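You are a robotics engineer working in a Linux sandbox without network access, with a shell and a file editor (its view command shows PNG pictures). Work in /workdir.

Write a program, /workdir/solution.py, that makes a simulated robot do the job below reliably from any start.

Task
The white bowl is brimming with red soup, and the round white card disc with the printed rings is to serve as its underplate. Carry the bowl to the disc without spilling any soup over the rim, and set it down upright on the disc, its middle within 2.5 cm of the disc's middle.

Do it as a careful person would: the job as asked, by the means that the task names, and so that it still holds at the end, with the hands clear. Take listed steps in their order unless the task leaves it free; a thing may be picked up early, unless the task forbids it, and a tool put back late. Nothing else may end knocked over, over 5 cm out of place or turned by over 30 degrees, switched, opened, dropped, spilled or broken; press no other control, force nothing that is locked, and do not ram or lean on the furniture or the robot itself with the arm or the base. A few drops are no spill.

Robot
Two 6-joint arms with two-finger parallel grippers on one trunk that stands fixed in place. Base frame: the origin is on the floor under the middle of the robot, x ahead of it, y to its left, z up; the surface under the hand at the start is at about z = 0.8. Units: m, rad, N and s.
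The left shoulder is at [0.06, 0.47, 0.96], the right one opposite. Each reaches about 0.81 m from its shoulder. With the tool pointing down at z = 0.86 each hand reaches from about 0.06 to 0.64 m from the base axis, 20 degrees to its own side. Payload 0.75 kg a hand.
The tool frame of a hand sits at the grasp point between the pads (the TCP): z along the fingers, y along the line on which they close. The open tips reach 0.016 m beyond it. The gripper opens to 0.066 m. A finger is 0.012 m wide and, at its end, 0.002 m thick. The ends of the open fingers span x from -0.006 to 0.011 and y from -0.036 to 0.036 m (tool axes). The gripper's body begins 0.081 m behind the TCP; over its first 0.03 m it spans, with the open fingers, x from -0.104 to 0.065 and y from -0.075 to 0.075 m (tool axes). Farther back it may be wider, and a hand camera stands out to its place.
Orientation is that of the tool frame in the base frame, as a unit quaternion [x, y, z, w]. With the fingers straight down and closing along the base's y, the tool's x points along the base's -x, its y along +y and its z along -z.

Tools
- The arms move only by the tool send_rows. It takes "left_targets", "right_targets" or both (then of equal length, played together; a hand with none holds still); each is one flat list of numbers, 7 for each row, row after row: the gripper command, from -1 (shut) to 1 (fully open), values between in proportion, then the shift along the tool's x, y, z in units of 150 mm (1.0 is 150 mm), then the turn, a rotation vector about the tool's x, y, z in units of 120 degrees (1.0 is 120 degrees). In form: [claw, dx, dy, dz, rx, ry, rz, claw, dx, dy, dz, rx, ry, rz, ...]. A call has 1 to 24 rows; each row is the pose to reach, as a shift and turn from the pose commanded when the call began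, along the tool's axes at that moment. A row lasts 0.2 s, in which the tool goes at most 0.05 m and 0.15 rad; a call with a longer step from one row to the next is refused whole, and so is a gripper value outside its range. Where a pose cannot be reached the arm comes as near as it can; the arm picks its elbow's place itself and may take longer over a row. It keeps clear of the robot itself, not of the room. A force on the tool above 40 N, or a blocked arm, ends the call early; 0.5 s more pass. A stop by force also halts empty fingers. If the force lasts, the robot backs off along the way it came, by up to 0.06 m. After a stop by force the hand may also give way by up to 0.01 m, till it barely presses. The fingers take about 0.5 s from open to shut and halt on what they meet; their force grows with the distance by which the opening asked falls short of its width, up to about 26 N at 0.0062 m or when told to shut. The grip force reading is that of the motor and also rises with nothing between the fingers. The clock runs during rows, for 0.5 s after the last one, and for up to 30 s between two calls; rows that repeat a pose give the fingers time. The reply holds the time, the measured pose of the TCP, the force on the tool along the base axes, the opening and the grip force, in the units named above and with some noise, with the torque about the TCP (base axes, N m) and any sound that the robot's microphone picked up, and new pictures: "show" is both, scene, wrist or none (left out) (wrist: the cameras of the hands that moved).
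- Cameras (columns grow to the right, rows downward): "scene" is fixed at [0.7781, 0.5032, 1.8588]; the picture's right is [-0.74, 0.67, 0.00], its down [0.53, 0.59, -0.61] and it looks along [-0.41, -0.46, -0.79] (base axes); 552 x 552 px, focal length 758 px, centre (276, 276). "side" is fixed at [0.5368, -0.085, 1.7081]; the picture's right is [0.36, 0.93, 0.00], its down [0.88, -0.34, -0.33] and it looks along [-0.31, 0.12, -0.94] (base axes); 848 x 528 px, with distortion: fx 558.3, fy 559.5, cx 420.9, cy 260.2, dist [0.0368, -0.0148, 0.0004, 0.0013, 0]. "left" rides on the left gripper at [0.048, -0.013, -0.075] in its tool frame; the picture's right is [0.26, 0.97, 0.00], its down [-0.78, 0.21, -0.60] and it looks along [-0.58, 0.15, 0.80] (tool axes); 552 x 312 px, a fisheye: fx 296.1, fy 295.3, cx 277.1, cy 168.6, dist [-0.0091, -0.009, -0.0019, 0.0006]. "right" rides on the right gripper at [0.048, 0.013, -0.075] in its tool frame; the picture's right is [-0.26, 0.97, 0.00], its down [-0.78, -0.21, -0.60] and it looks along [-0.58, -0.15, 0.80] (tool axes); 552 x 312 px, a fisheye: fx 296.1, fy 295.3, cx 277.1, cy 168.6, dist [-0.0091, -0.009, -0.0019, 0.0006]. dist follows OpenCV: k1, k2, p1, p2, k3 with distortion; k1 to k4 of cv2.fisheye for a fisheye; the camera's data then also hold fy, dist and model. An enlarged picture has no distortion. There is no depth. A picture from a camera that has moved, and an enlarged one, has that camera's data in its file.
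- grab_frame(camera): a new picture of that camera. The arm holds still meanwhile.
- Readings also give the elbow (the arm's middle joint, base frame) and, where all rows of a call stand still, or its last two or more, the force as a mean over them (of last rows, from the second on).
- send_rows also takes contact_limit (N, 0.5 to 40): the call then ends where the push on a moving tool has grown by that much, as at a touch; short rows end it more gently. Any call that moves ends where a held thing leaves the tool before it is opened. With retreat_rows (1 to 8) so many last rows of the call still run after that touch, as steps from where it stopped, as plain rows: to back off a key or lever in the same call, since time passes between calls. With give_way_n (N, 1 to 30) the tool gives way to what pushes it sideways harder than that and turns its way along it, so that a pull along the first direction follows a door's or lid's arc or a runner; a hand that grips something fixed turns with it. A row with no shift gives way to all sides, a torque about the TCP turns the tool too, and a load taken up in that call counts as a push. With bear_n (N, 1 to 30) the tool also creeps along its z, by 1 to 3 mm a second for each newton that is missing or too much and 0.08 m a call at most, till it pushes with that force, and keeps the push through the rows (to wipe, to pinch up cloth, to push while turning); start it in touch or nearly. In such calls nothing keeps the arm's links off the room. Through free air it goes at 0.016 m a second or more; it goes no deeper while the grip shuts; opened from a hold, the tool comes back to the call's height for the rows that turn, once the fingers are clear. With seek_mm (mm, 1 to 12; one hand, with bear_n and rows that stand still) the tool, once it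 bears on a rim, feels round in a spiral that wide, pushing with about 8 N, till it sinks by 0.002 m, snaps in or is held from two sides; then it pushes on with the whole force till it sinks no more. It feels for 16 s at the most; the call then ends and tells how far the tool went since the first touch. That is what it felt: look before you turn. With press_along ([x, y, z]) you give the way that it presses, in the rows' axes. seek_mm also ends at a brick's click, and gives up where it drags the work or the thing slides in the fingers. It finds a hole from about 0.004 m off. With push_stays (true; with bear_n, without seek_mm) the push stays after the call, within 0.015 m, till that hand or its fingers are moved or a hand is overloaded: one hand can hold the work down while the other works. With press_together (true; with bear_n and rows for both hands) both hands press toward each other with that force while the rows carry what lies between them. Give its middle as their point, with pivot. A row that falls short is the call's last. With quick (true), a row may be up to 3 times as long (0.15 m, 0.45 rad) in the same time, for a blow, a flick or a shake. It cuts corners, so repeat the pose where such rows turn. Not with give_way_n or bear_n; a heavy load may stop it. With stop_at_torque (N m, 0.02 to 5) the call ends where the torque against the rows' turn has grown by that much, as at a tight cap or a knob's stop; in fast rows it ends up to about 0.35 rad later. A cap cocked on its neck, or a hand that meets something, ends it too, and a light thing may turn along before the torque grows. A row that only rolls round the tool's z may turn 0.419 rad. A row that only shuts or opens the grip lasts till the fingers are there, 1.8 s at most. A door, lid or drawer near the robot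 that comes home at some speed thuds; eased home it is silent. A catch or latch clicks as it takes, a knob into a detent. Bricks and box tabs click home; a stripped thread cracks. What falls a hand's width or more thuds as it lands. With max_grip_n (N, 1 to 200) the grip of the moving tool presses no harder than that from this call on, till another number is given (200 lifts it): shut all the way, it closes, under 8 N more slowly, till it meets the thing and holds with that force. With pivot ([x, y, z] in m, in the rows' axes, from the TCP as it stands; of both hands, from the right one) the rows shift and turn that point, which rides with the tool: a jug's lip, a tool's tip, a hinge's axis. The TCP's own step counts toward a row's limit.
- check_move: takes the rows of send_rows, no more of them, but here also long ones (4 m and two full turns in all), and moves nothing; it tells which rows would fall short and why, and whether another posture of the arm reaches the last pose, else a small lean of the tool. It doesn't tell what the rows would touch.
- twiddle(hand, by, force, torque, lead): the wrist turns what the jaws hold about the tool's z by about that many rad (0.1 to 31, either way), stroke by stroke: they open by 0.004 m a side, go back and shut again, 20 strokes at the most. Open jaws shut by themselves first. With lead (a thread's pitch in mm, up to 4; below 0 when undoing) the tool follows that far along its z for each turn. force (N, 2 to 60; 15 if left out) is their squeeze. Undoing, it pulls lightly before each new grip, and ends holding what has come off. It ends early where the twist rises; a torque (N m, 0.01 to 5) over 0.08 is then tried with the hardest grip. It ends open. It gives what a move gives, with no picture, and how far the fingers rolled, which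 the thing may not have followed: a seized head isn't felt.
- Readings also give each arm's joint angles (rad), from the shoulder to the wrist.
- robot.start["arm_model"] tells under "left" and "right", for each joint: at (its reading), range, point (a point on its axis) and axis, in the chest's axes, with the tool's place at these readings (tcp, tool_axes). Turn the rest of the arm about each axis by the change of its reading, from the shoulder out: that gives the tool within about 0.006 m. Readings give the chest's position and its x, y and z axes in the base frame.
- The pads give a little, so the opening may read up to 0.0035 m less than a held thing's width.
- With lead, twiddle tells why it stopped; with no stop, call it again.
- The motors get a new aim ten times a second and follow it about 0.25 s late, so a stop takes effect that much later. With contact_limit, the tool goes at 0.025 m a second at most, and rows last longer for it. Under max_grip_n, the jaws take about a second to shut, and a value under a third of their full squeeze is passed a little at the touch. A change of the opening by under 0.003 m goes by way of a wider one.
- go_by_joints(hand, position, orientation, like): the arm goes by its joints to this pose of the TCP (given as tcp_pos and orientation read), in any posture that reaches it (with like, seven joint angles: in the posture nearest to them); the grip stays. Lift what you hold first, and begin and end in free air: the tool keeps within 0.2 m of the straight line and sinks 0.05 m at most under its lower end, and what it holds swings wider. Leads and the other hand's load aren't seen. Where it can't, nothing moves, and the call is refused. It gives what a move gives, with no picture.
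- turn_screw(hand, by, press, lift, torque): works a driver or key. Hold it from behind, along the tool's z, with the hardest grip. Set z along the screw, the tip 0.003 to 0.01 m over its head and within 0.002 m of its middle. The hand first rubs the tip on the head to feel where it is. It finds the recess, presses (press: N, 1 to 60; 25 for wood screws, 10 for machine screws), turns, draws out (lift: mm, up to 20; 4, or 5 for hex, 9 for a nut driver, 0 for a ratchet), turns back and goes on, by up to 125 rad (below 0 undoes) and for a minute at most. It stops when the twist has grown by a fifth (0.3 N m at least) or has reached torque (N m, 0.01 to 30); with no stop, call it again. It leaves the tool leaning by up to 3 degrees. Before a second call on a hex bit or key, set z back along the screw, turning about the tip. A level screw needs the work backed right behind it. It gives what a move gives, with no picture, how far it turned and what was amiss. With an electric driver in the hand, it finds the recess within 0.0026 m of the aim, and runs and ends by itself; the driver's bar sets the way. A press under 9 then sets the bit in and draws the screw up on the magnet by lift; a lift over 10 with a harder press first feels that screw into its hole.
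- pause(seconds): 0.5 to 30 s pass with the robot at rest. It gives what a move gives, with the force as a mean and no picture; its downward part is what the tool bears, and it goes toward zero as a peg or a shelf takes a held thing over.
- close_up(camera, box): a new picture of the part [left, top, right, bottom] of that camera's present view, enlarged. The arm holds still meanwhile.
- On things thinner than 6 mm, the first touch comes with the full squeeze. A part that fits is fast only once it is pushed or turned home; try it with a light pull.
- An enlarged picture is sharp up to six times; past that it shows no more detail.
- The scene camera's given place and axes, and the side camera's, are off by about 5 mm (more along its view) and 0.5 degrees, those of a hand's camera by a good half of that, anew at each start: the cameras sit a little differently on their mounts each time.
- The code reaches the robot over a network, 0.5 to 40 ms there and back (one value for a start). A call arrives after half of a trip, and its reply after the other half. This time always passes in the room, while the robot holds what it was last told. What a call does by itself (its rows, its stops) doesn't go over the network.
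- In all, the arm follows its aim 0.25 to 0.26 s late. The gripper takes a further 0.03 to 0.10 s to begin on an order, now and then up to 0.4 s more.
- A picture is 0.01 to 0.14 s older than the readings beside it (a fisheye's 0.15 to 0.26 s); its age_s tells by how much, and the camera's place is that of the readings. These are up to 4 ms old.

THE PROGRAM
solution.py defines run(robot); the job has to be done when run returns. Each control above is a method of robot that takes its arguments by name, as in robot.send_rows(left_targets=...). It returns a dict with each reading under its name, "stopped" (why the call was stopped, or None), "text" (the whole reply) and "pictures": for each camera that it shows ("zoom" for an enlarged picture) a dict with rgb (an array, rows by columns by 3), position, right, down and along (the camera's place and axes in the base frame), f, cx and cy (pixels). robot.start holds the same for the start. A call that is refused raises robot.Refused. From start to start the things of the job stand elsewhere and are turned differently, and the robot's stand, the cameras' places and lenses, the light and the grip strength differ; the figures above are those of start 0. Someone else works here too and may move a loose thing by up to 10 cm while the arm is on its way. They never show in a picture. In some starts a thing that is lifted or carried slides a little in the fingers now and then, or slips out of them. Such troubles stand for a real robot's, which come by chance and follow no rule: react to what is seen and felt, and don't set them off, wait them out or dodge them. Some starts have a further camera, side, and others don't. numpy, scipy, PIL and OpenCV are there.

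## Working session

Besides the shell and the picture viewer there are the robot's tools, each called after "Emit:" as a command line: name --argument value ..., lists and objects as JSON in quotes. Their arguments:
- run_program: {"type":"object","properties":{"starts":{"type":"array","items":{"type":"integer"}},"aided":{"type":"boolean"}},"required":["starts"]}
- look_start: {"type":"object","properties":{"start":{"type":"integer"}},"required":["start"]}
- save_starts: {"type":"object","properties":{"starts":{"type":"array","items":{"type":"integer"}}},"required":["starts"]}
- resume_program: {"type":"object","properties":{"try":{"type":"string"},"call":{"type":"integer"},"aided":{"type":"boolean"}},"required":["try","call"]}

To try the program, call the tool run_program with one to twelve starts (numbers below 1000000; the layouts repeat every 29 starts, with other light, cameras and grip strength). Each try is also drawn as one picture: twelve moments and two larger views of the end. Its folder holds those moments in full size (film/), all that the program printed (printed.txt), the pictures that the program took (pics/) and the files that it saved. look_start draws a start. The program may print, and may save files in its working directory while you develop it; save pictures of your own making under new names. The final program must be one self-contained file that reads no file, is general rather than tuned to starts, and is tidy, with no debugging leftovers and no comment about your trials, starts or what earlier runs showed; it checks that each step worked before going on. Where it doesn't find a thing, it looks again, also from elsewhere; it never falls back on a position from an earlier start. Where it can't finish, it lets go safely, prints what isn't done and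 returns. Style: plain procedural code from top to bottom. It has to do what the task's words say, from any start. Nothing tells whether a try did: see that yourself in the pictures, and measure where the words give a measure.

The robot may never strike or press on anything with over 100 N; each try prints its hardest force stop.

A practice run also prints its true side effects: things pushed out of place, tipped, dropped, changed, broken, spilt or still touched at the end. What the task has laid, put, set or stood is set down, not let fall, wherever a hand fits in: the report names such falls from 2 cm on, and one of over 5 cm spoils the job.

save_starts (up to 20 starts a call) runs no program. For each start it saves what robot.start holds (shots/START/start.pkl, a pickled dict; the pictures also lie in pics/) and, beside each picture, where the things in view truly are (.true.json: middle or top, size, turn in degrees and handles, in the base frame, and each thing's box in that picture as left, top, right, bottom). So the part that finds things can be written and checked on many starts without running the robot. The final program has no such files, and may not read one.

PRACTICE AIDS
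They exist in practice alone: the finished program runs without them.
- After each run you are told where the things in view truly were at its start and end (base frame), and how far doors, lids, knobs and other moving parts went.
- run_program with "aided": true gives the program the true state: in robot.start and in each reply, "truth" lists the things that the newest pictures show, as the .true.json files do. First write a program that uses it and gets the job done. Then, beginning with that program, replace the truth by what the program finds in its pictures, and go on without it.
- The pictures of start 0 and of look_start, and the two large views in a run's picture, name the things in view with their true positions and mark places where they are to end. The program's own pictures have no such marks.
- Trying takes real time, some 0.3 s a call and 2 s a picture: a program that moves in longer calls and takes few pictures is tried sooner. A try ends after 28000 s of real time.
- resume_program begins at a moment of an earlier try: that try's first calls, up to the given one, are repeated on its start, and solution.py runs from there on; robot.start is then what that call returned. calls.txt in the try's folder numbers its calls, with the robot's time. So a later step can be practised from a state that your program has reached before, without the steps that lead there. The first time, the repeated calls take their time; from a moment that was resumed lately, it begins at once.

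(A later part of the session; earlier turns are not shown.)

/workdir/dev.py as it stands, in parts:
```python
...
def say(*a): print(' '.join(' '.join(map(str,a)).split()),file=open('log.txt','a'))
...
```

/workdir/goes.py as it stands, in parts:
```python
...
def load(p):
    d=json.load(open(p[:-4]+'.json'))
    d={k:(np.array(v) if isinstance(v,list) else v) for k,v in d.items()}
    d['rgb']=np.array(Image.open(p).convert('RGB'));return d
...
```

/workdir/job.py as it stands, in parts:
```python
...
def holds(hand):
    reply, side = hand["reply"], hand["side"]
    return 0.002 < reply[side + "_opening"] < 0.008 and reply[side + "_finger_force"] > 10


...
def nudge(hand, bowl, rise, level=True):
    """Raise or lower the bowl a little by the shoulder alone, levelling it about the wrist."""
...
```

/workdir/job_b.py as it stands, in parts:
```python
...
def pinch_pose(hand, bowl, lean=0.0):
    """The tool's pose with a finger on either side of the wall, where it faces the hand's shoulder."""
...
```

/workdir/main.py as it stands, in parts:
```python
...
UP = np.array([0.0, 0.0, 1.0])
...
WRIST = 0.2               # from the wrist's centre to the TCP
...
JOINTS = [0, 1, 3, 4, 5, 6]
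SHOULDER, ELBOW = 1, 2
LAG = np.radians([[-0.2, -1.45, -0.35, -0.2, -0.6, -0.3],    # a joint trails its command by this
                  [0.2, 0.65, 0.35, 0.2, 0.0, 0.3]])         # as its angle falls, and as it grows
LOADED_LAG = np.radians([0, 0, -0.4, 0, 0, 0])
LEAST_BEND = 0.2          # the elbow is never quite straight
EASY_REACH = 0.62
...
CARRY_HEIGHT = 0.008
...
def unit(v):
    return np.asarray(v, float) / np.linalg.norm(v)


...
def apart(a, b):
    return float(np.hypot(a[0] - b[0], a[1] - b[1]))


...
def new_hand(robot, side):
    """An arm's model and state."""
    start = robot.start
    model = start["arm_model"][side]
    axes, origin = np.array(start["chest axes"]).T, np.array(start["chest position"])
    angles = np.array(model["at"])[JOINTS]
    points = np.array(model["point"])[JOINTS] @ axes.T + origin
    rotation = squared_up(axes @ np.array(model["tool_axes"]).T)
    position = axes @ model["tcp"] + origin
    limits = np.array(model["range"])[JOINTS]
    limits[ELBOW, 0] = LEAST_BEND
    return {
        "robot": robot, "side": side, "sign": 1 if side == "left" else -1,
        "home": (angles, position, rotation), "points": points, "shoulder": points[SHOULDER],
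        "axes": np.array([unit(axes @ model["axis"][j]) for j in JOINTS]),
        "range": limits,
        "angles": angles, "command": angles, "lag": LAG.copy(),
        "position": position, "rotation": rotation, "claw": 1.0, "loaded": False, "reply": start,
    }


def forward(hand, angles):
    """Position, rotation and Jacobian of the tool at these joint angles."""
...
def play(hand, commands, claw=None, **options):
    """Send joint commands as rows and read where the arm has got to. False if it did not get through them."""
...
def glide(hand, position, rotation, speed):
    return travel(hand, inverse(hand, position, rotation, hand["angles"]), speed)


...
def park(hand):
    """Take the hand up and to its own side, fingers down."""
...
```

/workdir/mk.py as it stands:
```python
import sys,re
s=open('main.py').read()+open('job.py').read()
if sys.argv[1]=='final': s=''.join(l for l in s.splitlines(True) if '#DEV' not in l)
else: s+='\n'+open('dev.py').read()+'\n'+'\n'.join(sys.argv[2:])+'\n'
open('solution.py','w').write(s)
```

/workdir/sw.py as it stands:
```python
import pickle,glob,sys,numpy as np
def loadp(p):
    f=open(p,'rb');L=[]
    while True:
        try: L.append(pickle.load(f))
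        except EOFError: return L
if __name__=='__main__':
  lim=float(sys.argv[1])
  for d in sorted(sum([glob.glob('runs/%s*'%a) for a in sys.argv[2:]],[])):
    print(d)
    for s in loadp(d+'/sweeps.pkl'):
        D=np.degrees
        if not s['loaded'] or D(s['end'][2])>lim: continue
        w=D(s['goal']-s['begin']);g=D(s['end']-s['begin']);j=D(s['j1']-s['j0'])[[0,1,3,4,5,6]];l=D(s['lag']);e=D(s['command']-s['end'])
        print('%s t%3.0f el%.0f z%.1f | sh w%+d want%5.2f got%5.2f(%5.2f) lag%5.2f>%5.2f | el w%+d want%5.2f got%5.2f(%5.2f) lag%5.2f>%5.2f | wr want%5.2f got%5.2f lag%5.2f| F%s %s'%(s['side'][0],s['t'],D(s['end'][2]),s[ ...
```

```bash
cd /workdir; cat > x2.py <<'E'

def run(robot):
    D=np.degrees;R=np.radians
    H=new_hand(robot,'left');park(H)
    bowl={'centre':np.array([0.61,0.06,0.93]),'normal':UP}
    glide(H,*pinch_pose(H,bowl),0.13)
    out=unit(np.r_[(H['position']-H['shoulder'])[:2],0])
    def series(tag,fn,n):
        E=[];F=[];Z=[];S=[]
        for i in range(n):
            ok=fn(i);r=H['reply'];j=D(np.array(r['left_joint angles'])[JOINTS])
            E.append(j[2]-D(H['command'][2]));S.append(j[1]-D(H['command'][1]));F.append(np.array(r['left_contact_force'])@out if ok else 99)
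        say(tag,'el',np.round(E,1),'sh',np.round(S,1),'F',np.round(F).astype(int),'sd %.2f'%np.std(E))
    def go(ds,de,dw,n=2,hold=1,**k):
        c=H['command'];d=R([0,ds,de,0,dw,0])
        return play(H,[c+d*(1-np.cos(np.pi*i/n))/2 for i in range(1,n+1)]+[c+d]*hold,**k)
    go(-1,-1,1,4)
    series('still2',lambda i:go(0,0,0,1),10)
    series('still8',lambda i:go(0,0,0,1,7),6)
    series('tiny1',lambda i:go(0,0.02*(-1)**i,0,1,0),12)
    series('tiny2+1',lambda i:go(0,0.02*(-1)**i,0,2,1),12)
    series('tiny2+6',lambda i:go(0,0.02*(-1)**i,0,2,6),12)
    series('tiny12',lambda i:go(0,0.02*(-1)**i,0,12,0),12)
    series('big+0',lambda i:go(0,3*(-1)**i,-3*(-1)**i,6,0),12)
    series('big+1',lambda i:go(0,3*(-1)**i,-3*(-1)**i,6,1),12)
    series('big+6',lambda i:go(0,3*(-1)**i,-3*(-1)**i,6,6),12)
E
python3 mk.py dev "$(cat x2.py)"; python3 - <<'E'
import glob,numpy as np
from sw import loadp
X=[]
for d in sorted(glob.glob('runs/038*')):
    L=loadp(d+'/sweeps.pkl')
    for a,b in zip(L,L[1:]):
        if a['loaded'] and b['loaded'] and a['done'] and a['side']==b['side'] and b['t']-a['t']<6 and np.degrees(a['end'][2])<55 and abs(b['begin'][2]-a['end'][2])>0: X.append(np.degrees(b['j0']-a['j1'])[[1,3,5]])
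X=np.array(X);print(len(X),X.mean(0).round(2),X.std(0).round(2))
E
```

```text
60 [ 0.01 -0.01  0.  ] [0.06 0.06 0.07]
```

Emit:
run_program --starts '[17]'

```text
start 17: the program ran to its end; ended at 202 s after 106 calls; force stops 0; side effects: none; picture: runs/040_start17/film.png
truly, at the start (base frame, m): bead bowl middle [0.518, -0.089, 0.826], turned -76.0 degrees; braiding disc middle [0.629, 0.045, 0.801], turned -89.0 degrees
truly, at the end (base frame, m): bead bowl middle [0.518, -0.089, 0.826], turned -76.0 degrees; braiding disc middle [0.629, 0.045, 0.801], turned -89.0 degrees; gift box lid middle [0.595, 0.305, 0.824], turned -86.0 degrees; tweezers middle [0.762, 0.107, 0.803], turned -90.0 degrees; dip dish middle [0.705, 0.25, 0.815], turned -90.0 degrees; tweezer leg middle [0.773, 0.109, 0.803], turned to -0.0 degrees (shut 0.0, open 8.0); gift box middle [0.595, 0.305, 0.815], turned -86.0 degrees; head pin bag middle [0.781, 0.055, 0.803], turned -90.0 degrees; crimp tube packet middle [0.753, -0.018, 0.804], turned -90.0 degrees; crimp bead packet middle [0.745, -0.096, 0.802], turned -90.0 degrees; copper wire reel middle [0.69, 0.335, 0.81], turned -90.0 degrees; eye pin bag middle [0.768, -0.158, 0.801], turned -90.0 degrees; cord hank middle [0.807, -0.149, 0.807], turned -90.0 degrees; resin pendant middle [0.663, 0.423, 0.803], turned -30.0 degrees; green zip bag middle [0.812, -0.159, 0.807], turned -90.0 degrees; button pack middle [0.907, -0.055, 0.809], turned -90.0 degrees
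truly, parts that move: tweezer leg turns from 0 (shut) to 8 (open) degrees: -0 at the start, -0 to -0 on the way, -0 at the end; curing lamp tray slides from 0 (shut) to 95 (open) mm: 0 at the start, 0 to 0 on the way, 0 at the end; dark bracelet first link turns from 0 (shut) to 100 (open) degrees: 0 at the start, 0 to 0 on the way, 0 at the end
```

```bash
cd /workdir; cp final_b.py solution.py; cat runs/040_start17/log.txt
```

```text
still2 el [-2.4 -2.4 -2.4 -2.5 -2.5 -2.5 -2.7 -2.7 -2.7 -2.7] sh [1. 1. 1.1 1.1 1.1 1.1 1.1 1.1 1.2 1.2] F [-29 -26 -23 -22 -21 -19 -19 -18 -17 -16] sd 0.10
still8 el [-2.8 -2.8 -2.8 -2.8 -2.8 -2.8] sh [1.2 1.2 1.3 1.3 1.3 1.4] F [-13 -11 -11 -9 -8 -8] sd 0.00
tiny1 el [-2.8 -2.8 -2.8 -2.4 -2.4 -2.3 -2.3 -2.3 -2.3 -2.1 -2.2 -2.1] sh [1.4 1.4 1.4 1.5 1.5 1.5 1.5 1.5 1.5 1.5 1.5 1.5] F [-9 -7 -8 15 15 13 12 11 11 -2 -2 -2] sd 0.24
tiny2+1 el [-2.2 -2.1 -2.2 -2.1 -2.2 -2.1 -2.2 -2.1 -2.2 -2. -2. -2.3] sh [1.5 1.5 1.5 1.5 1.5 1.5 1.5 1.5 1.5 1.5 1.5 1.4] F [ -2 -1 -1 9 8 7 5 5 5 18 17 -24] sd 0.07
tiny2+6 el [-2.7 -2.7 -2.7 -2.4 -2.5 -2.5 -2.6 -2.7 -2.7 -2.7 -2.7 -2.8] sh [1.4 1.4 1.5 1.5 1.5 1.5 1.5 1.5 1.5 1.6 1.6 1.6] F [ -2 -1 12 -23 -18 -15 -13 -11 -9 -7 -7 -6] sd 0.11
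tiny12 el [-2.8 -2.8 -2.9 -2.8 -2. -1.9 -1.9 -2.3 -2.3 -2.1 -2.2 -2.4] sh [1.6 1.6 1.6 1.7 1.8 1.8 1.7 1.6 1.7 1.7 1.7 1.6] F [-12 -9 -7 -6 18 14 12 -22 17 13 10 -24] sd 0.36
big+0 el [-1. -0.3 -1.1 -0.1 -1.2 -0.7 -1.2 -0.4 -1. -0.5 -1.4 -0.4] sh [2. 1.8 1.9 1.7 1.8 1.6 1.8 1.5 1.8 1.5 1.7 1.4] F [ 31 6 30 -11 17 -9 29 -13 29 -15 24 -4] sd 0.42
big+1 el [-0.7 -0.3 -1.4 -0.1 -1.2 -1.1 -1.4 -0.1 -0.8 -0.9 -1.4 -0.8] sh [1.7 1.4 1.6 1.3 1.5 1.2 1.5 1.3 1.5 1.1 1.4 1.1] F [ 30 -14 23 -14 23 -21 21 -16 4 -21 22 -19] sd 0.46
big+6 el [-1. -0.4 -1. -0.4 -1. -0.8 -1.5 -0.5 -1. -1.1 -1.4 -0.5] sh [1.4 1.1 1.4 1.1 1.3 1. 1.2 1. 1.3 0.9 1.2 1. ] F [ 21 -15 21 -16 21 -7 17 -16 21 -22 2 -6] sd 0.35
```

```bash
cd /workdir; grep -h -B1 -A1 STOPPED runs/038_start{46,74,79}/log.txt | cut -c1-260; echo; python3 sw.py 58 038_start46 038_start17 038_start74| cut -c1-175; echo; grep -h STOPPED runs/0{28,29,30,33,34}*/log.txt | cut -c1-150 | sort | uniq -c
```

```text
touch r t96 z846.5 el71 lag [-1.4 0.2 -0.1] F14 op5.7/3 | [519 -92 826] 1 -79.0
STOPPED stopped in row 17 (right hand): the held thing left the tool; the commanded pose is now the measured one []
laid r t102 z844.9 el82 lag [-1.8 0.5 -0.2] F18 op4.1/3 | [522 -90 826] 0 -80.0
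--
touch l t188 z844.1 el56 lag [ 0.3 0.1 -0.1] F13 op6.0/2 | [475 -9 826] 0 -66.0
STOPPED stopped in row 16 (left hand): the held thing left the tool; the commanded pose is now the measured one []
laid l t194 z839.3 el70 lag [-2.3 1. -0.4] F26 op3.8/1 | [476 -10 826] 0 -64.0
--
touch l t27 z847.9 el44 lag [-0.2 1.2 -0.8] F5 op6.3/4 | [487 -23 827] 2 -28.0
STOPPED stopped in row 18 (left hand): the held thing left the tool; the commanded pose is now the measured one []
laid l t33 z841.8 el61 lag [-2.5 1.3 -0.8] F32 op4.0/4 | [486 -25 827] 2 -31.0
--
touch l t24 z847.1 el44 lag [0.2 0.1 0.1] F13 op5.7/20 | [455 -54 826] 0 4.0
STOPPED stopped in row 18 (left hand): the held thing left the tool; the commanded pose is now the measured one []
laid l t30 z840.5 el58 lag [-2.3 0.9 -0.4] F24 op5.1/4 | [455 -52 826] 0 4.0

runs/038_start17
l t150 el57 z848.7 | sh w+1 want 3.58 got 3.58( 3.61) lag 0.11> 0.11 | el w-1 want-7.08 got-7.10(-7.10) lag-0.93>-0.92 | wr want 3.45 got 3.17 lag 0.23| F[-21  18  -3] 
l t154 el51 z880.0 | sh w-1 want-0.01 got-0.29(-0.06) lag-2.80>-2.52 | el w-1 want-5.28 got-5.50(-5.84) lag-0.92>-0.70 | wr want 5.28 got 5.55 lag-0.04| F[ -4   3 -12] 
l t157 el52 z844.3 | sh w+1 want 3.14 got 3.28( 3.09) lag 0.19> 0.06 | el w+1 want 0.21 got 0.55( 0.92) lag 0.32>-0.02 | wr want-3.12 got-3.14 lag-0.41| F[ 2 -3  2] 
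l t160 el51 z848.2 | sh w-1 want-0.28 got-0.08( 0.00) lag-2.56>-2.76 | el w-1 want 0.00 got-0.69(-0.69) lag-0.90>-0.21 | wr want 0.14 got 0.63 lag-0.52| F[ -4   2 -12] 
l t164 el46 z878.7 | sh w-1 want-0.01 got-0.27(-0.23) lag-2.76>-2.50 | el w-1 want-5.45 got-5.21(-5.33) lag-0.21>-0.45 | wr want 5.45 got 5.10 lag-0.16| F[  0  -1 -12] 
l t167 el46 z842.8 | sh w+1 want 3.19 got 3.34( 3.32) lag 0.07>-0.07 | el w+1 want-0.25 got 0.28( 0.34) lag 0.25>-0.28 | wr want-2.57 got-2.49 lag-0.57| F[-16  12   0] 
l t170 el46 z846.9 | sh w-1 want-0.17 got-0.19(-0.11) lag-2.54>-2.52 | el w-1 want-0.00 got-0.22(-0.52) lag-0.77>-0.55 | wr want-0.46 got-0.54 lag-0.50| F[  0  -1 -10] 
l t174 el42 z871.3 | sh w-1 want-0.01 got-0.23(-0.29) lag-2.52>-2.30 | el w-1 want-4.88 got-4.13(-4.07) lag-0.55>-1.30 | wr want 4.89 got 4.25 lag 0.47| F[ -5   3 -12] 
l t177 el41 z847.0 | sh w+1 want 2.70 got 2.56( 2.41) lag 0.00> 0.14 | el w+1 want-0.77 got-0.35( 0.00) lag-0.60>-1.01 | wr want-1.83 got-1.95 lag 0.00| F[-19  15  -2] 
l t181 el34 z890.3 | sh w-1 want-0.01 got-0.47(-0.40) lag-2.26>-1.80 | el w-1 want-5.22 got-7.14(-7.39) lag-1.55> 0.38 | wr want 5.22 got 6.53 lag-0.76| F[-18  13 -10] 
l t184 el35 z845.9 | sh w+1 want 3.06 got 3.78( 3.84) lag 0.28>-0.44 | el w+1 want 1.91 got 0.88( 0.97) lag-0.33> 0.70 | wr want-3.89 got-3.61 lag-0.96| F[-5  2  2] 
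l t189 el35 z841.9 | sh w+1 want 0.29 got 0.33( 0.29) lag-0.44>-0.48 | el w+1 want-0.00 got 0.06( 0.23) lag 0.70> 0.64 | wr want-0.29 got-0.50 lag-0.75| F[ 5 -4  4] 
l t192 el35 z841.6 | sh w+1 want 0.29 got-0.07( 0.00) lag-0.48>-0.12 | el w+1 want-0.00 got 0.24( 0.00) lag 0.64> 0.40 | wr want-0.28 got-0.47 lag-0.56| F[0 0 4] 
l t195 el35 z841.7 | sh w+1 want 0.29 got 0.15( 0.00) lag-0.12> 0.02 | el w+1 want-0.00 got-0.27( 0.00) lag 0.40> 0.66 | wr want-0.29 got-0.12 lag-0.73| F[ 2 -2  5] 
runs/038_start46
l t293 el54 z870.5 | sh w-1 want-0.00 got-0.20(-0.23) lag-3.00>-2.80 | el w-1 want-5.24 got-4.95(-4.87) lag-0.16>-0.46 | wr want 5.15 got 5.13 lag 0.04| F[ -1   1 -12] 
l t295 el54 z838.7 | sh w+1 want 2.78 got 3.20( 3.09) lag 0.04>-0.38 | el w+1 want-0.31 got-0.07(-0.11) lag 0.60> 0.37 | wr want-2.64 got-2.13 lag-0.80| F[-18  16  -1] 
l t298 el53 z845.4 | sh w-1 want-0.16 got-0.15(-0.11) lag-2.93>-2.94 | el w-1 want-0.00 got-0.70(-0.80) lag-0.60> 0.09 | wr want-0.59 got-0.85 lag-0.54| F[  2  -2 -12] 
l t302 el48 z879.7 | sh w-1 want-0.01 got-0.39(-0.29) lag-2.94>-2.56 | el w-1 want-5.68 got-5.76(-5.96) lag 0.09> 0.18 | wr want 5.77 got 5.95 lag-0.29| F[  0   0 -10] 
l t305 el48 z839.7 | sh w+1 want 3.47 got 3.89( 3.67) lag-0.27>-0.69 | el w+1 want 0.07 got 0.08( 0.40) lag 0.83> 0.82 | wr want-3.17 got-3.00 lag-0.81| F[-14  10  -1] 
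l t308 el47 z843.8 | sh w-1 want-0.29 got-0.04(-0.11) lag-2.68>-2.93 | el w-1 want 0.00 got-0.69(-0.74) lag 0.17> 0.86 | wr want 0.25 got 0.53 lag-0.68| F[  7  -6 -10] 
l t312 el44 z863.9 | sh w-1 want-0.01 got-0.29(-0.29) lag-2.93>-2.65 | el w-1 want-4.73 got-3.29(-3.38) lag 0.86>-0.58 | wr want 4.74 got 3.74 lag 0.33| F[ -4   2 -12] 
l t315 el42 z844.8 | sh w+1 want 2.63 got 2.76( 2.92) lag-0.68>-0.81 | el w+1 want-1.46 got-1.74(-2.01) lag 0.55> 0.83 | wr want-1.33 got-0.65 lag-1.06| F[-24  19  -2] 
l t319 el37 z873.6 | sh w-1 want-0.01 got-0.36(-0.23) lag-2.69>-2.34 | el w-1 want-4.53 got-4.71(-4.87) lag-0.12> 0.07 | wr want 4.39 got 4.55 lag-0.25| F[-11   8 -10] 
l t321 el37 z844.8 | sh w+1 want 2.66 got 2.76( 2.52) lag-0.70>-0.80 | el w+1 want 0.17 got 0.13( 0.57) lag 0.94> 0.97 | wr want-2.61 got-2.90 lag-0.87| F[-7  5  0] 
l t326 el32 z880.8 | sh w-1 want-0.01 got-0.74(-0.40) lag-2.36>-1.64 | el w-1 want-5.54 got-5.36(-6.02) lag 0.09>-0.10 | wr want 5.55 got 5.47 lag 0.00| F[-16  12 -10] 
l t328 el31 z843.1 | sh w+1 want 3.53 got 3.76( 3.61) lag-0.58>-0.81 | el w+1 want-0.21 got-0.33(-0.06) lag 0.86> 0.99 | wr want-2.71 got-2.69 lag-0.84| F[-23  17  -2] 
l t332 el27 z867.8 | sh w-1 want-0.01 got-0.07(-0.23) lag-1.70>-1.65 | el w-1 want-4.09 got-4.55(-4.41) lag-0.02> 0.44 | wr want 4.10 got 4.41 lag-0.32| F[-20  14  -7] 
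l t335 el28 z842.7 | sh w+1 want 1.96 got 1.99( 1.89) lag-0.79>-0.81 | el w+1 want 0.44 got 0.85( 1.09) lag 1.27> 0.86 | wr want-2.20 got-2.78 lag-0.45| F[-2  0  0] 
l t339 el26 z839.6 | sh w+1 want 0.29 got 0.87( 1.03) lag-0.81>-1.39 | el w+1 want-0.00 got-1.20(-1.49) lag 0.86> 2.05 | wr want-0.29 got 0.38 lag-1.12| F[-29  20  -4] 
l t342 el26 z839.3 | sh w+1 want 0.29 got 0.14( 0.11) lag-1.39>-1.24 | el w+1 want-0.00 got-0.14(-0.17) lag 2.00> 2.14 | wr want-0.29 got-0.24 lag-1.16| F[ 3 -2  2] 
l t345 el26 z838.3 | sh w+1 want 0.29 got 0.35( 0.11) lag-1.24>-1.30 | el w+1 want-0.00 got-0.57( 0.00) lag 2.14> 2.71 | wr want-0.29 got 0.06 lag-1.50| F[ 17 -14   6] 
runs/038_start74
l t 65 el58 z855.3 | sh w-1 want-0.27 got-0.17(-0.17) lag-3.31>-3.42 | el w-1 want 0.00 got-1.16(-1.20) lag-0.77> 0.39 | wr want 0.03 got 0.96 lag-1.10| F[  5  -5 -12] 
l t 70 el54 z879.1 | sh w-1 want-0.00 got-0.38(-0.40) lag-3.42>-3.04 | el w-1 want-4.44 got-3.90(-3.78) lag 0.38>-0.16 | wr want 4.43 got 4.87 lag-0.55| F[ -1   0 -14] 
l t 72 el54 z844.8 | sh w+1 want 3.26 got 3.54( 3.50) lag 0.26>-0.02 | el w+1 want-0.55 got-0.03( 0.11) lag 0.91> 0.40 | wr want-3.33 got-3.33 lag-1.00| F[-15  13   0] 
l t 75 el54 z848.3 | sh w-1 want-0.29 got-0.22(-0.23) lag-3.12>-3.20 | el w-1 want 0.00 got-0.21(-0.29) lag-0.47>-0.26 | wr want 0.20 got-0.06 lag-0.28| F[ -2   1 -14] 
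l t 79 el54 z843.9 | sh w+1 want 0.31 got 0.62( 0.63) lag-0.04>-0.35 | el w+1 want-0.00 got-0.22(-0.23) lag 0.52> 0.74 | wr want-0.31 got-0.06 lag-1.09| F[-24  24  -3] 
l t 82 el54 z843.7 | sh w+1 want 0.31 got 0.11( 0.11) lag-0.35>-0.15 | el w+1 want-0.00 got-0.17(-0.06) lag 0.74> 0.91 | wr want-0.31 got 0.06 lag-1.45| F[-16  16   2] 
l t 85 el53 z843.4 | sh w+1 want 0.31 got 0.15( 0.06) lag-0.15> 0.01 | el w+1 want-0.00 got-0.18(-0.11) lag 0.91> 1.09 | wr want-0.31 got-0.22 lag-1.54| F[-9  9  3] 

      1 STOPPED stopped in row 1 (left hand): the held thing left the tool; the commanded pose is now the measured one []
      1 STOPPED stopped in row 10 (left hand): the held thing left the tool; the commanded pose is now the measured one []
      1 STOPPED stopped in row 14 (left hand): the held thing left the tool; the commanded pose is now the measured one []
      1 STOPPED stopped in row 15 (left hand): the held thing left the tool; the commanded pose is now the measured one []
      1 STOPPED stopped in row 16 (left hand): the held thing left the tool; the commanded pose is now the measured one []
      1 STOPPED stopped in row 18 (left hand): the held thing left the tool; the commanded pose is now the measured one
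      1 STOPPED stopped in row 19 (right hand): the held thing left the tool; the commanded pose is now the measured one []grep: runs/029*/log.txt: No such file or directory
grep: runs/033*/log.txt: No such file or directory
```

```bash
cd /workdir; cat > rch.py <<'E'
import pickle,glob,json,numpy as np
o={}
for d in glob.glob('shots/*'):
    try: s=int(d.split('/')[1])
    except: continue
    T={}
    for f in glob.glob(d+'/**/*.true.json',recursive=True):
        j=json.load(open(f));j=j if isinstance(j,list) else j.get('things',j)
        for t in j:
            if t['name'] in('bead bowl','braiding disc'): T[t['name']]=np.array(t['centre'][:2])
    if len(T)==2: o[s%29]=(s,T['bead bowl'],T['braiding disc'])
L,R=np.array([.06,.47]),np.array([.06,-.47])
for k in sorted(o):
    s,b,d=o[k];n=np.linalg.norm
    print(k,'start',s,'bowl',b,'L%.3f R%.3f'%(n(b-L),n(b-R)),'disc',d,'L%.3f R%.3f'%(n(d-L),n(d-R)),'dist %.3f'%n(b-d))
E
python3 rch.py
```

```text
0 start 0 bowl [ 0.27  -0.028] L0.540 R0.489 disc [0.518 0.04 ] L0.628 R0.685 dist 0.257
1 start 1 bowl [ 0.402 -0.252] L0.799 R0.406 disc [0.446 0.139] L0.508 R0.721 dist 0.393
2 start 31 bowl [0.386 0.08 ] L0.508 R0.639 disc [0.507 0.208] L0.518 R0.812 dist 0.176
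3 start 32 bowl [ 0.259 -0.057] L0.563 R0.458 disc [0.515 0.055] L0.616 R0.695 dist 0.279
4 start 4 bowl [ 0.466 -0.122] L0.718 R0.535 disc [0.531 0.119] L0.587 R0.754 dist 0.250
5 start 34 bowl [ 0.457 -0.06 ] L0.662 R0.571 disc [0.499 0.096] L0.577 R0.716 dist 0.162
6 start 6 bowl [0.37  0.014] L0.551 R0.575 disc [0.5  0.17] L0.533 R0.777 dist 0.203
7 start 7 bowl [ 0.407 -0.082] L0.652 R0.521 disc [0.453 0.121] L0.526 R0.710 dist 0.208
8 start 37 bowl [ 0.449 -0.158] L0.739 R0.499 disc [0.504 0.073] L0.596 R0.701 dist 0.237
9 start 38 bowl [0.344 0.009] L0.541 R0.557 disc [0.545 0.172] L0.569 R0.805 dist 0.259
10 start 10 bowl [ 0.424 -0.229] L0.788 R0.437 disc [ 0.555 -0.004] L0.685 R0.680 dist 0.260
11 start 11 bowl [ 0.369 -0.291] L0.821 R0.357 disc [0.465 0.094] L0.553 R0.694 dist 0.397
12 start 12 bowl [0.38  0.018] L0.554 R0.584 disc [0.59  0.157] L0.616 R0.821 dist 0.252
13 start 13 bowl [ 0.326 -0.038] L0.573 R0.507 disc [0.48  0.032] L0.607 R0.655 dist 0.169
14 start 14 bowl [ 0.455 -0.067] L0.667 R0.564 disc [0.571 0.071] L0.648 R0.744 dist 0.180
15 start 15 bowl [ 0.366 -0.117] L0.662 R0.467 disc [0.507 0.1  ] L0.580 R0.724 dist 0.259
16 start 16 bowl [ 0.487 -0.023] L0.652 R0.618 disc [0.542 0.008] L0.668 R0.679 dist 0.063
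17 start 17 bowl [ 0.518 -0.089] L0.723 R0.596 disc [0.629 0.045] L0.710 R0.767 dist 0.174
18 start 18 bowl [0.362 0.019] L0.543 R0.575 disc [0.557 0.131] L0.602 R0.780 dist 0.225
19 start 19 bowl [ 0.322 -0.203] L0.722 R0.374 disc [0.502 0.033] L0.622 R0.670 dist 0.297
20 start 20 bowl [ 0.354 -0.295] L0.820 R0.342 disc [0.491 0.047] L0.604 R0.673 dist 0.368
21 start 21 bowl [ 0.454 -0.054] L0.656 R0.573 disc [0.648 0.108] L0.690 R0.825 dist 0.253
22 start 22 bowl [ 0.486 -0.106] L0.716 R0.560 disc [0.549 0.052] L0.643 R0.715 dist 0.170
23 start 23 bowl [ 0.519 -0.19 ] L0.804 R0.538 disc [0.552 0.047] L0.649 R0.714 dist 0.239
24 start 24 bowl [0.435 0.026] L0.581 R0.622 disc [0.546 0.17 ] L0.571 R0.804 dist 0.182
25 start 25 bowl [ 0.362 -0.146] L0.686 R0.443 disc [0.477 0.107] L0.553 R0.712 dist 0.278
26 start 26 bowl [ 0.297 -0.178] L0.690 R0.376 disc [0.446 0.168] L0.490 R0.746 dist 0.377
27 start 27 bowl [ 0.334 -0.144] L0.672 R0.426 disc [0.483 0.045] L0.600 R0.666 dist 0.241
28 start 28 bowl [ 0.45  -0.068] L0.664 R0.560 disc [0.502 0.102] L0.575 R0.723 dist 0.178
```

```bash
cd /workdir; cat > sw4.py <<'E'
import glob,sys,numpy as np
from sw import loadp
D=np.degrees
first=[];later=[];E={}
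for d in sorted(sum([glob.glob('runs/%s*'%a) for a in sys.argv[1:]],[])):
    seq=[];prev=False
    for s in loadp(d+'/sweeps.pkl'):
        if s['loaded'] and not prev: n=0;seq=[];E[d,s['t']]=seq
        prev=s['loaded']
        if not s['loaded'] or not s['done']: continue
        g=D(s['end']-s['begin']);e=D(s['command']-s['end']);l=D(s['lag'])
        if g[1]>0.8 and g[2]<-1.5:
            (later if n else first).append((e-l)[[1,2,4]]);n+=1;seq.append((D(s['end'][2]),e[1],e[2]))
for nm,X in(('first',first),('later',later)):
    X=np.array(X);h=X[:,0]*9+X[:,1]*5.5;print(nm,len(X),'mean',X.mean(0).round(2),'sd',X.std(0).round(2),'height %.1f sd %.1f'%(h.mean(),h.std()))
for k,v in E.items():
    if v: print(k[0][5:],' '.join('%.0f:%.2f/%.2f'%x for x in v))
E
python3 sw4.py 038; sed -n 176,232p main.py; grep -n "" job.py | sed -n 170,285p
```

```text
first 9 mean [-0.03 -0.07 -0.2 ] sd [0.29 0.44 0.4 ] height -0.6 sd 2.2
later 12 mean [-0.05  0.08 -0.04] sd [0.25 0.41 0.4 ] height -0.1 sd 1.5
038_start17 80:-0.13/-0.37 77:-0.04/-0.47
038_start17 69:0.14/-0.76 64:0.11/-0.93 57:0.11/-0.92
038_start46 79:-0.04/-0.51 76:-0.11/-0.61
038_start46 66:-0.25/0.12 61:0.20/-0.10
038_start46 42:-0.81/0.83
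038_start68 113:0.18/-0.71 105:0.25/-0.85 96:-0.09/-0.43 86:0.14/-0.96 75:-0.14/-0.65 61:-0.43/-0.15
038_start74 59:0.18/-0.77
038_start75 76:-0.44/0.18
038_start75 69:-0.30/-0.49 64:-0.36/-0.74 56:-0.81/0.31
    return done


def sweep(hand, goal, speed, way=None):
    """Go to joint angles in one smooth stroke, with the joints' friction taken up first.
    'way' makes shoulder and elbow both bear up (-1) or down (+1), moving or not."""
    begin = hand["angles"]
    change = goal - begin
    ways = np.sign(change) * (np.abs(change) > np.radians([0.08, 0.12, 0.12, 0.1, 0.1, 0.1]))
    if way:
        ways[[SHOULDER, ELBOW]] = way
    poses = [forward(hand, begin + share * change) for share in np.linspace(0, 1, 9)]
    length = 8 * max(np.linalg.norm(a[0] - b[0]) for a, b in zip(poses, poses[1:]))
    angle = 8 * max(np.linalg.norm(turn_vector(a[1] @ b[1].T)) for a, b in zip(poses, poses[1:]))
    count = max(4, int(np.ceil(max(length, angle / 3) / speed / 0.2)))
    if count > 21:
        return sweep(hand, begin + change / 2, speed, way) and sweep(hand, goal, speed, way)

    before = hand["command"] - begin
    row, joint = (ways > 0).astype(int), np.arange(6)
    lag = np.where(ways != 0, hand["lag"][row, joint], before)
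    commands = [begin + (before + lag) / 2, begin + lag]
    commands += [begin + lag + change * (1 - np.cos(np.pi * i / count)) / 2 for i in range(1, count + 1)]
    dev_j = np.array(hand["reply"][hand["side"] + "_joint angles"])  #DEV
    if not play(hand, commands + commands[-1:]):
        log_sweep(hand, begin, goal, ways, lag, dev_j, False)  #DEV
        hand["lag"] = hand["lag"] if hand["loaded"] else LAG.copy()
        return False

    log_sweep(hand, begin, goal, ways, lag, dev_j, True)  #DEV
    surprise = np.clip((hand["command"] - hand["angles"] - lag) * (ways != 0), -0.02, 0.02)
    hand["lag"][row, joint] += surprise
    hand["lag"][1 - row, joint] += surprise * np.where(joint == SHOULDER, 0.3, 0.6)
    hand["lag"] = np.array([np.minimum(*hand["lag"]), np.maximum(*hand["lag"])])
    return True


def strains(hand, goal):
    """Whether shoulder and elbow would work against each other in a stretched arm.
    Their friction then reads as a force large enough to stop the arm."""
    change = goal - hand["angles"]
    bend = min(goal[ELBOW], hand["angles"][ELBOW])
    return change[SHOULDER] * change[ELBOW] < 0 and bend < np.radians(56 if hand["loaded"] else 42)


def travel(hand, goal, speed):
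    """Go to joint angles; a stretched arm raises one of its two big joints before it lowers the other."""
    if not strains(hand, goal):
        return sweep(hand, goal, speed)
    middle = (hand["angles"] + goal) / 2
    if abs(goal[ELBOW] - hand["angles"][ELBOW]) > np.radians(25):
        return travel(hand, middle, speed) and travel(hand, goal, speed)
    halfway = forward(hand, middle)[1]
    middle[[SHOULDER, ELBOW]] = np.minimum(hand["angles"], goal)[[SHOULDER, ELBOW]]
    return sweep(hand, with_rotation(hand, middle, halfway), speed, -1) and sweep(hand, goal, speed, 1)


170:
171:
172:def levelled(hand, bowl):
173:    """The tool's rotation that brings the rim level with the soup."""
174:    fix = between(bowl["normal"], bowl["up"])
175:    size = np.linalg.norm(fix)
176:    return turn(fix * np.clip(1 - np.radians(0.25) / max(size, 1e-9), 0, 0.85)) @ hand["rotation"]
177:
178:
179:def nudge(hand, bowl, rise, level=True):
180:    """Raise or lower the bowl a little by the shoulder alone, levelling it about the wrist."""
181:    rotation = levelled(hand, bowl) if level else hand["rotation"]
182:    left = rise - ((rotation - hand["rotation"]) @ (hand["seat"] + WRIST * UP))[2]
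183:    goal = hand["angles"].copy()
184:    if left * rise > 0:
185:        goal[SHOULDER] -= left / apart(hand["position"] - WRIST * hand["rotation"][:, 2], hand["shoulder"])
186:    sweep(hand, with_rotation(hand, goal, rotation), 0.008, -np.sign(rise))
187:    return look_at_held(hand, bowl)
188:
189:
190:def carry_step(hand, bowl, goal):
191:    """Move the bowl a short way toward the goal, level and straight ahead of the wrist."""
192:    centre = bowl["centre"]
193:    share = 1 / np.ceil(apart(centre, goal) / CARRY_STEP)
194:    level = levelled(hand, bowl)
195:    while True:
196:        target = np.r_[(centre + share * (goal - centre))[:2], goal[2]]
197:        ahead = level @ (hand["seat"] + WRIST * UP)
198:        off_line = (bearing(hand["shoulder"], target) - bearing((0, 0), ahead) + np.pi) % (2 * np.pi) - np.pi
199:        yaw = turn(UP * np.clip(off_line, -0.17, 0.17))
200:        rotation = yaw @ level
201:        position = target - rotation @ hand["seat"]
202:        angles = inverse(hand, position, rotation, hand["angles"])
203:        if not strains(hand, angles) or abs(angles[ELBOW] - hand["angles"][ELBOW]) < np.radians(6) or share < 0.02:
204:            break
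205:        share *= 0.8
206:    glide(hand, position, rotation, 0.025)
207:    return look_at_held(hand, {**bowl, "up": yaw @ bowl["up"]})
208:
209:
210:def handover_place(hand, other, bowl, disc):
211:    """Where to set the bowl down for the other hand, or None if this hand is to finish."""
212:    reach = apart(disc, hand["shoulder"])
213:    if reach < PLACE_REACH or apart(disc, other["shoulder"]) > reach - 0.015:
214:        return None
215:    points = np.stack(np.meshgrid(np.arange(0.28, 0.5, 0.01), np.arange(-0.2, 0.2, 0.01)), -1).reshape(-1, 2)
216:    from_bowl, from_disc, giving, taking = (np.linalg.norm(points - place[:2], axis=1)
217:                                            for place in (bowl, disc, hand["shoulder"], other["shoulder"]))
218:    stretch = np.maximum(giving, taking)
219:    cost = from_bowl + from_disc + 0.7 * stretch
220:    cost += 10 * (np.maximum(stretch - EASY_REACH, 0) + np.maximum(0.13 - from_disc, 0))
221:    return points[cost.argmin()]
222:
223:
224:def within_reach(hand, place):
225:    shoulder = hand["shoulder"][:2]
226:    return shoulder + (place[:2] - shoulder) * min(1, FULL_REACH / apart(place, shoulder))
227:
228:
229:def carry(hand, other, bowl, floor, sights):
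230:    """Lift the bowl and take it over the disc, or to the other hand, watching the disc on the way.
231:    'floor' is the rim's height while the bowl stands. It stops short where the grip gives."""
232:    first_seat, planned, stop, bearing_load = hand["seat"], None, None, False
233:    hand["loaded"] = True
234:    for _ in range(60):
235:        if not holds(hand) or np.linalg.norm((hand["seat"] - first_seat)[1:]) > 0.008:
236:            say("GRIP GAVE")  #DEV
237:            break
238:        height = bowl["centre"][2] - floor
239:        if height < (0.7 if planned is None else 0.5) * CARRY_HEIGHT or not bearing_load:
240:            shoulder = hand["angles"][SHOULDER]
241:            bowl = nudge(hand, bowl, 0.003)
242:            bearing_load = shoulder - hand["angles"][SHOULDER] > 0.001 or height > CARRY_HEIGHT
243:            report("lift", hand, bowl, True)  #DEV
244:            continue
245:        if planned is None:
246:            hand["lag"] += LOADED_LAG
247:        look_round(hand["robot"], sights, bowl["centre"], height)
248:        disc = place_of(sights, "disc")
249:        if planned is None or apart(disc, planned) > 0.02:
250:            planned, stop = disc, handover_place(hand, other, bowl["centre"], disc)
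251:            say("plan", planned.round(3), stop)  #DEV
252:        goal = within_reach(hand, disc) if stop is None else stop
253:        if apart(bowl["centre"], goal) < (0.006 if stop is None else 0.015):
254:            break
255:        bowl = carry_step(hand, bowl, np.r_[goal, floor + CARRY_HEIGHT])
256:        report("carry", hand, bowl, True)  #DEV
257:    return bowl
258:
259:
260:def set_down(hand, bowl, floor):
261:    """Lower the bowl till it sinks no more."""
262:    stalls = 0
263:    for _ in range(20):
264:        height = bowl["centre"][2] - floor
265:        if not holds(hand) or stalls >= (2 if height < 0.005 else 3) or height < -0.015:
266:            break
267:        before = bowl["centre"][2]
268:        bowl = nudge(hand, bowl, -0.003, level=stalls == 0)
269:        report("lower", hand, bowl, True)  #DEV
270:        stalls = stalls + 1 if before - bowl["centre"][2] < 0.001 else 0
271:
272:
273:def let_go(hand):
274:    """Ease the grip, open the fingers and draw them up out of the bowl."""
275:    if hand["claw"] == -1:
276:        for force in (14, 5):
277:            set_opening(hand, 0, max_grip_n=force)
278:        set_opening(hand, 0.012, rows=2)
279:        report("open", hand, None, True, look=True)  #DEV
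280:        set_opening(hand, 0.030)
281:    hand["loaded"] = False
282:    hand["lag"] = LAG.copy()
283:    back = turn(UP * bearing(hand["position"], hand["shoulder"]))[:, 0]
284:    for way, speed in ((0.02 * (UP - hand["rotation"][:, 2]), 0.03), (0.06 * UP + 0.02 * back, 0.08)):
285:        glide(hand, hand["position"] + way, hand["rotation"], speed)
```

```bash
cd /workdir; python3 - <<'E'
s=open('main.py').read()
def rep(s,a,b):
    assert s.count(a)==1,(s.count(a),a); return s.replace(a,b)
s=rep(s,'''LOADED_LAG = np.radians([0, 0, -0.4, 0, 0, 0])
''','''LOADED_LAG = np.radians([0, -0.6, -0.4, 0, 0, 0])            # and by this more with the bowl
SLACK = np.radians(1.2)   # a stretched arm's shoulder bears neither way this far from sinking
OVERSHOOT = np.radians(1.7)   # more than a stretched arm's elbow strays from its command
''')
s=rep(s,'''"claw": 1.0, "loaded": False, "reply": start,
''','''"claw": 1.0, "loaded": False, "stops": 0, "reply": start,
''')
s=rep(s,'''def sweep(hand, goal, speed, way=None):
    """Go to joint angles in one smooth stroke, with the joints' friction taken up first.
    'way' makes shoulder and elbow both bear up (-1) or down (+1), moving or not."""
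    begin = hand["angles"]
    change = goal - begin
    ways = np.sign(change) * (np.abs(change) > np.radians([0.08, 0.12, 0.12, 0.1, 0.1, 0.1]))
    if way:
        ways[[SHOULDER, ELBOW]] = way
''','''def stretched(hand, angles):
    """Whether the arm is so straight that the friction of shoulder and elbow, when they work
    against each other, reads as a force large enough to stop it."""
    return angles[ELBOW] < np.radians(56 if hand["loaded"] else 42)


def sweep(hand, goal, speed, way=None):
    """Go to joint angles in one smooth stroke, with the joints' friction taken up first.
    'way' makes shoulder and elbow both bear up (-1) or down (+1), moving or not,
    but for the resting shoulder of a stretched arm, which goes slack."""
    begin = hand["angles"]
    change = goal - begin
    ways = np.sign(change) * (np.abs(change) > np.radians([0.08, 0.12, 0.12, 0.1, 0.1, 0.1]))
    far = stretched(hand, np.minimum(begin, goal))
    slack = far and not ways[SHOULDER]
    if way:
        ways[[SHOULDER, ELBOW]] = 0 if slack else way, way
''')
s=rep(s,'''    commands = [begin + (before + lag) / 2, begin + lag]
''','''    if slack:
        lag[SHOULDER] = hand["lag"][1, SHOULDER] - SLACK
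    commands = [begin + (before + lag) / 2, begin + lag]
''')
s=rep(s,'''        hand["lag"] = hand["lag"] if hand["loaded"] else LAG.copy()
''','''        hand["lag"] = LAG + LOADED_LAG * hand["loaded"]
        hand["stops"] += 1
''')
s=rep(s,'''    hand["lag"][1 - row, joint] += surprise * np.where(joint == SHOULDER, 0.3, 0.6)
''','''    if not (far and way):
        hand["lag"][1 - row, joint] += surprise * np.where(joint == SHOULDER, 0.3, 0.6)
''')
s=rep(s,'''    """Whether shoulder and elbow would work against each other in a stretched arm.
    Their friction then reads as a force large enough to stop the arm."""
    change = goal - hand["angles"]
    bend = min(goal[ELBOW], hand["angles"][ELBOW])
    return change[SHOULDER] * change[ELBOW] < 0 and bend < np.radians(56 if hand["loaded"] else 42)
''','''    """Whether shoulder and elbow would work against each other in a stretched arm."""
    change = goal - hand["angles"]
    return change[SHOULDER] * change[ELBOW] < 0 and stretched(hand, np.minimum(hand["angles"], goal))
''')
s=rep(s,'''a stretched arm raises one of its two big joints before it lowers the other."""''','''a stretched arm goes in an arch, its two big joints first up and then down."""''')
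s=rep(s,'''    middle[[SHOULDER, ELBOW]] = np.minimum(hand["angles"], goal)[[SHOULDER, ELBOW]]
''','''    middle[[SHOULDER, ELBOW]] = np.minimum(hand["angles"], goal)[[SHOULDER, ELBOW]] - [0, OVERSHOOT]
''')
open('main.py','w').write(s)
j=open('job.py').read()
j=rep(j,'''    """Raise or lower the bowl a little by the shoulder alone, levelling it about the wrist."""
''','''    """Raise or lower the bowl a little by one joint alone, levelling it about the wrist.
    That joint is the shoulder, but a stretched arm lifts by the elbow."""
''')
j=rep(j,'''        goal[SHOULDER] -= left / apart(hand["position"] - WRIST * hand["rotation"][:, 2], hand["shoulder"])
''','''        joint = ELBOW if rise > 0 and stretched(hand, goal) else SHOULDER
        motion = forward(hand, goal)[2][:, joint]
        goal[joint] += left / (motion[:3] - np.cross(motion[3:], WRIST * hand["rotation"][:, 2]))[2]
''')
j=rep(j,'''    'floor' is the rim's height while the bowl stands. It stops short where the grip gives."""''','''    'floor' is the rim's height while the bowl stands. It ends early where the grip gives
    or the arm is stopped again and again."""''')
j=rep(j,'''    hand["loaded"] = True
    for _ in range(60):
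        if not holds(hand) or np.linalg.norm((hand["seat"] - first_seat)[1:]) > 0.008:
''','''    hand["loaded"], hand["stops"] = True, 0
    for _ in range(60):
        if not holds(hand) or np.linalg.norm((hand["seat"] - first_seat)[1:]) > 0.008 or hand["stops"] > 2:
''')
j=rep(j,'''            shoulder = hand["angles"][SHOULDER]
            bowl = nudge(hand, bowl, 0.003)
            bearing_load = shoulder - hand["angles"][SHOULDER] > 0.001 or height > CARRY_HEIGHT
''','''            before = hand["angles"]
            bowl = nudge(hand, bowl, 0.003)
            joint = ELBOW if stretched(hand, before) else SHOULDER
            bearing_load = before[joint] - hand["angles"][joint] > 0.001 or height > CARRY_HEIGHT
''')
j=rep(j,'''            hand["lag"] += LOADED_LAG
''','''            hand["lag"][:, ELBOW] += LOADED_LAG[ELBOW]
''')
open('job.py','w').write(j)
E
python3 mk.py dev; python3 -c "import solution"
```

```text
(no output)
```

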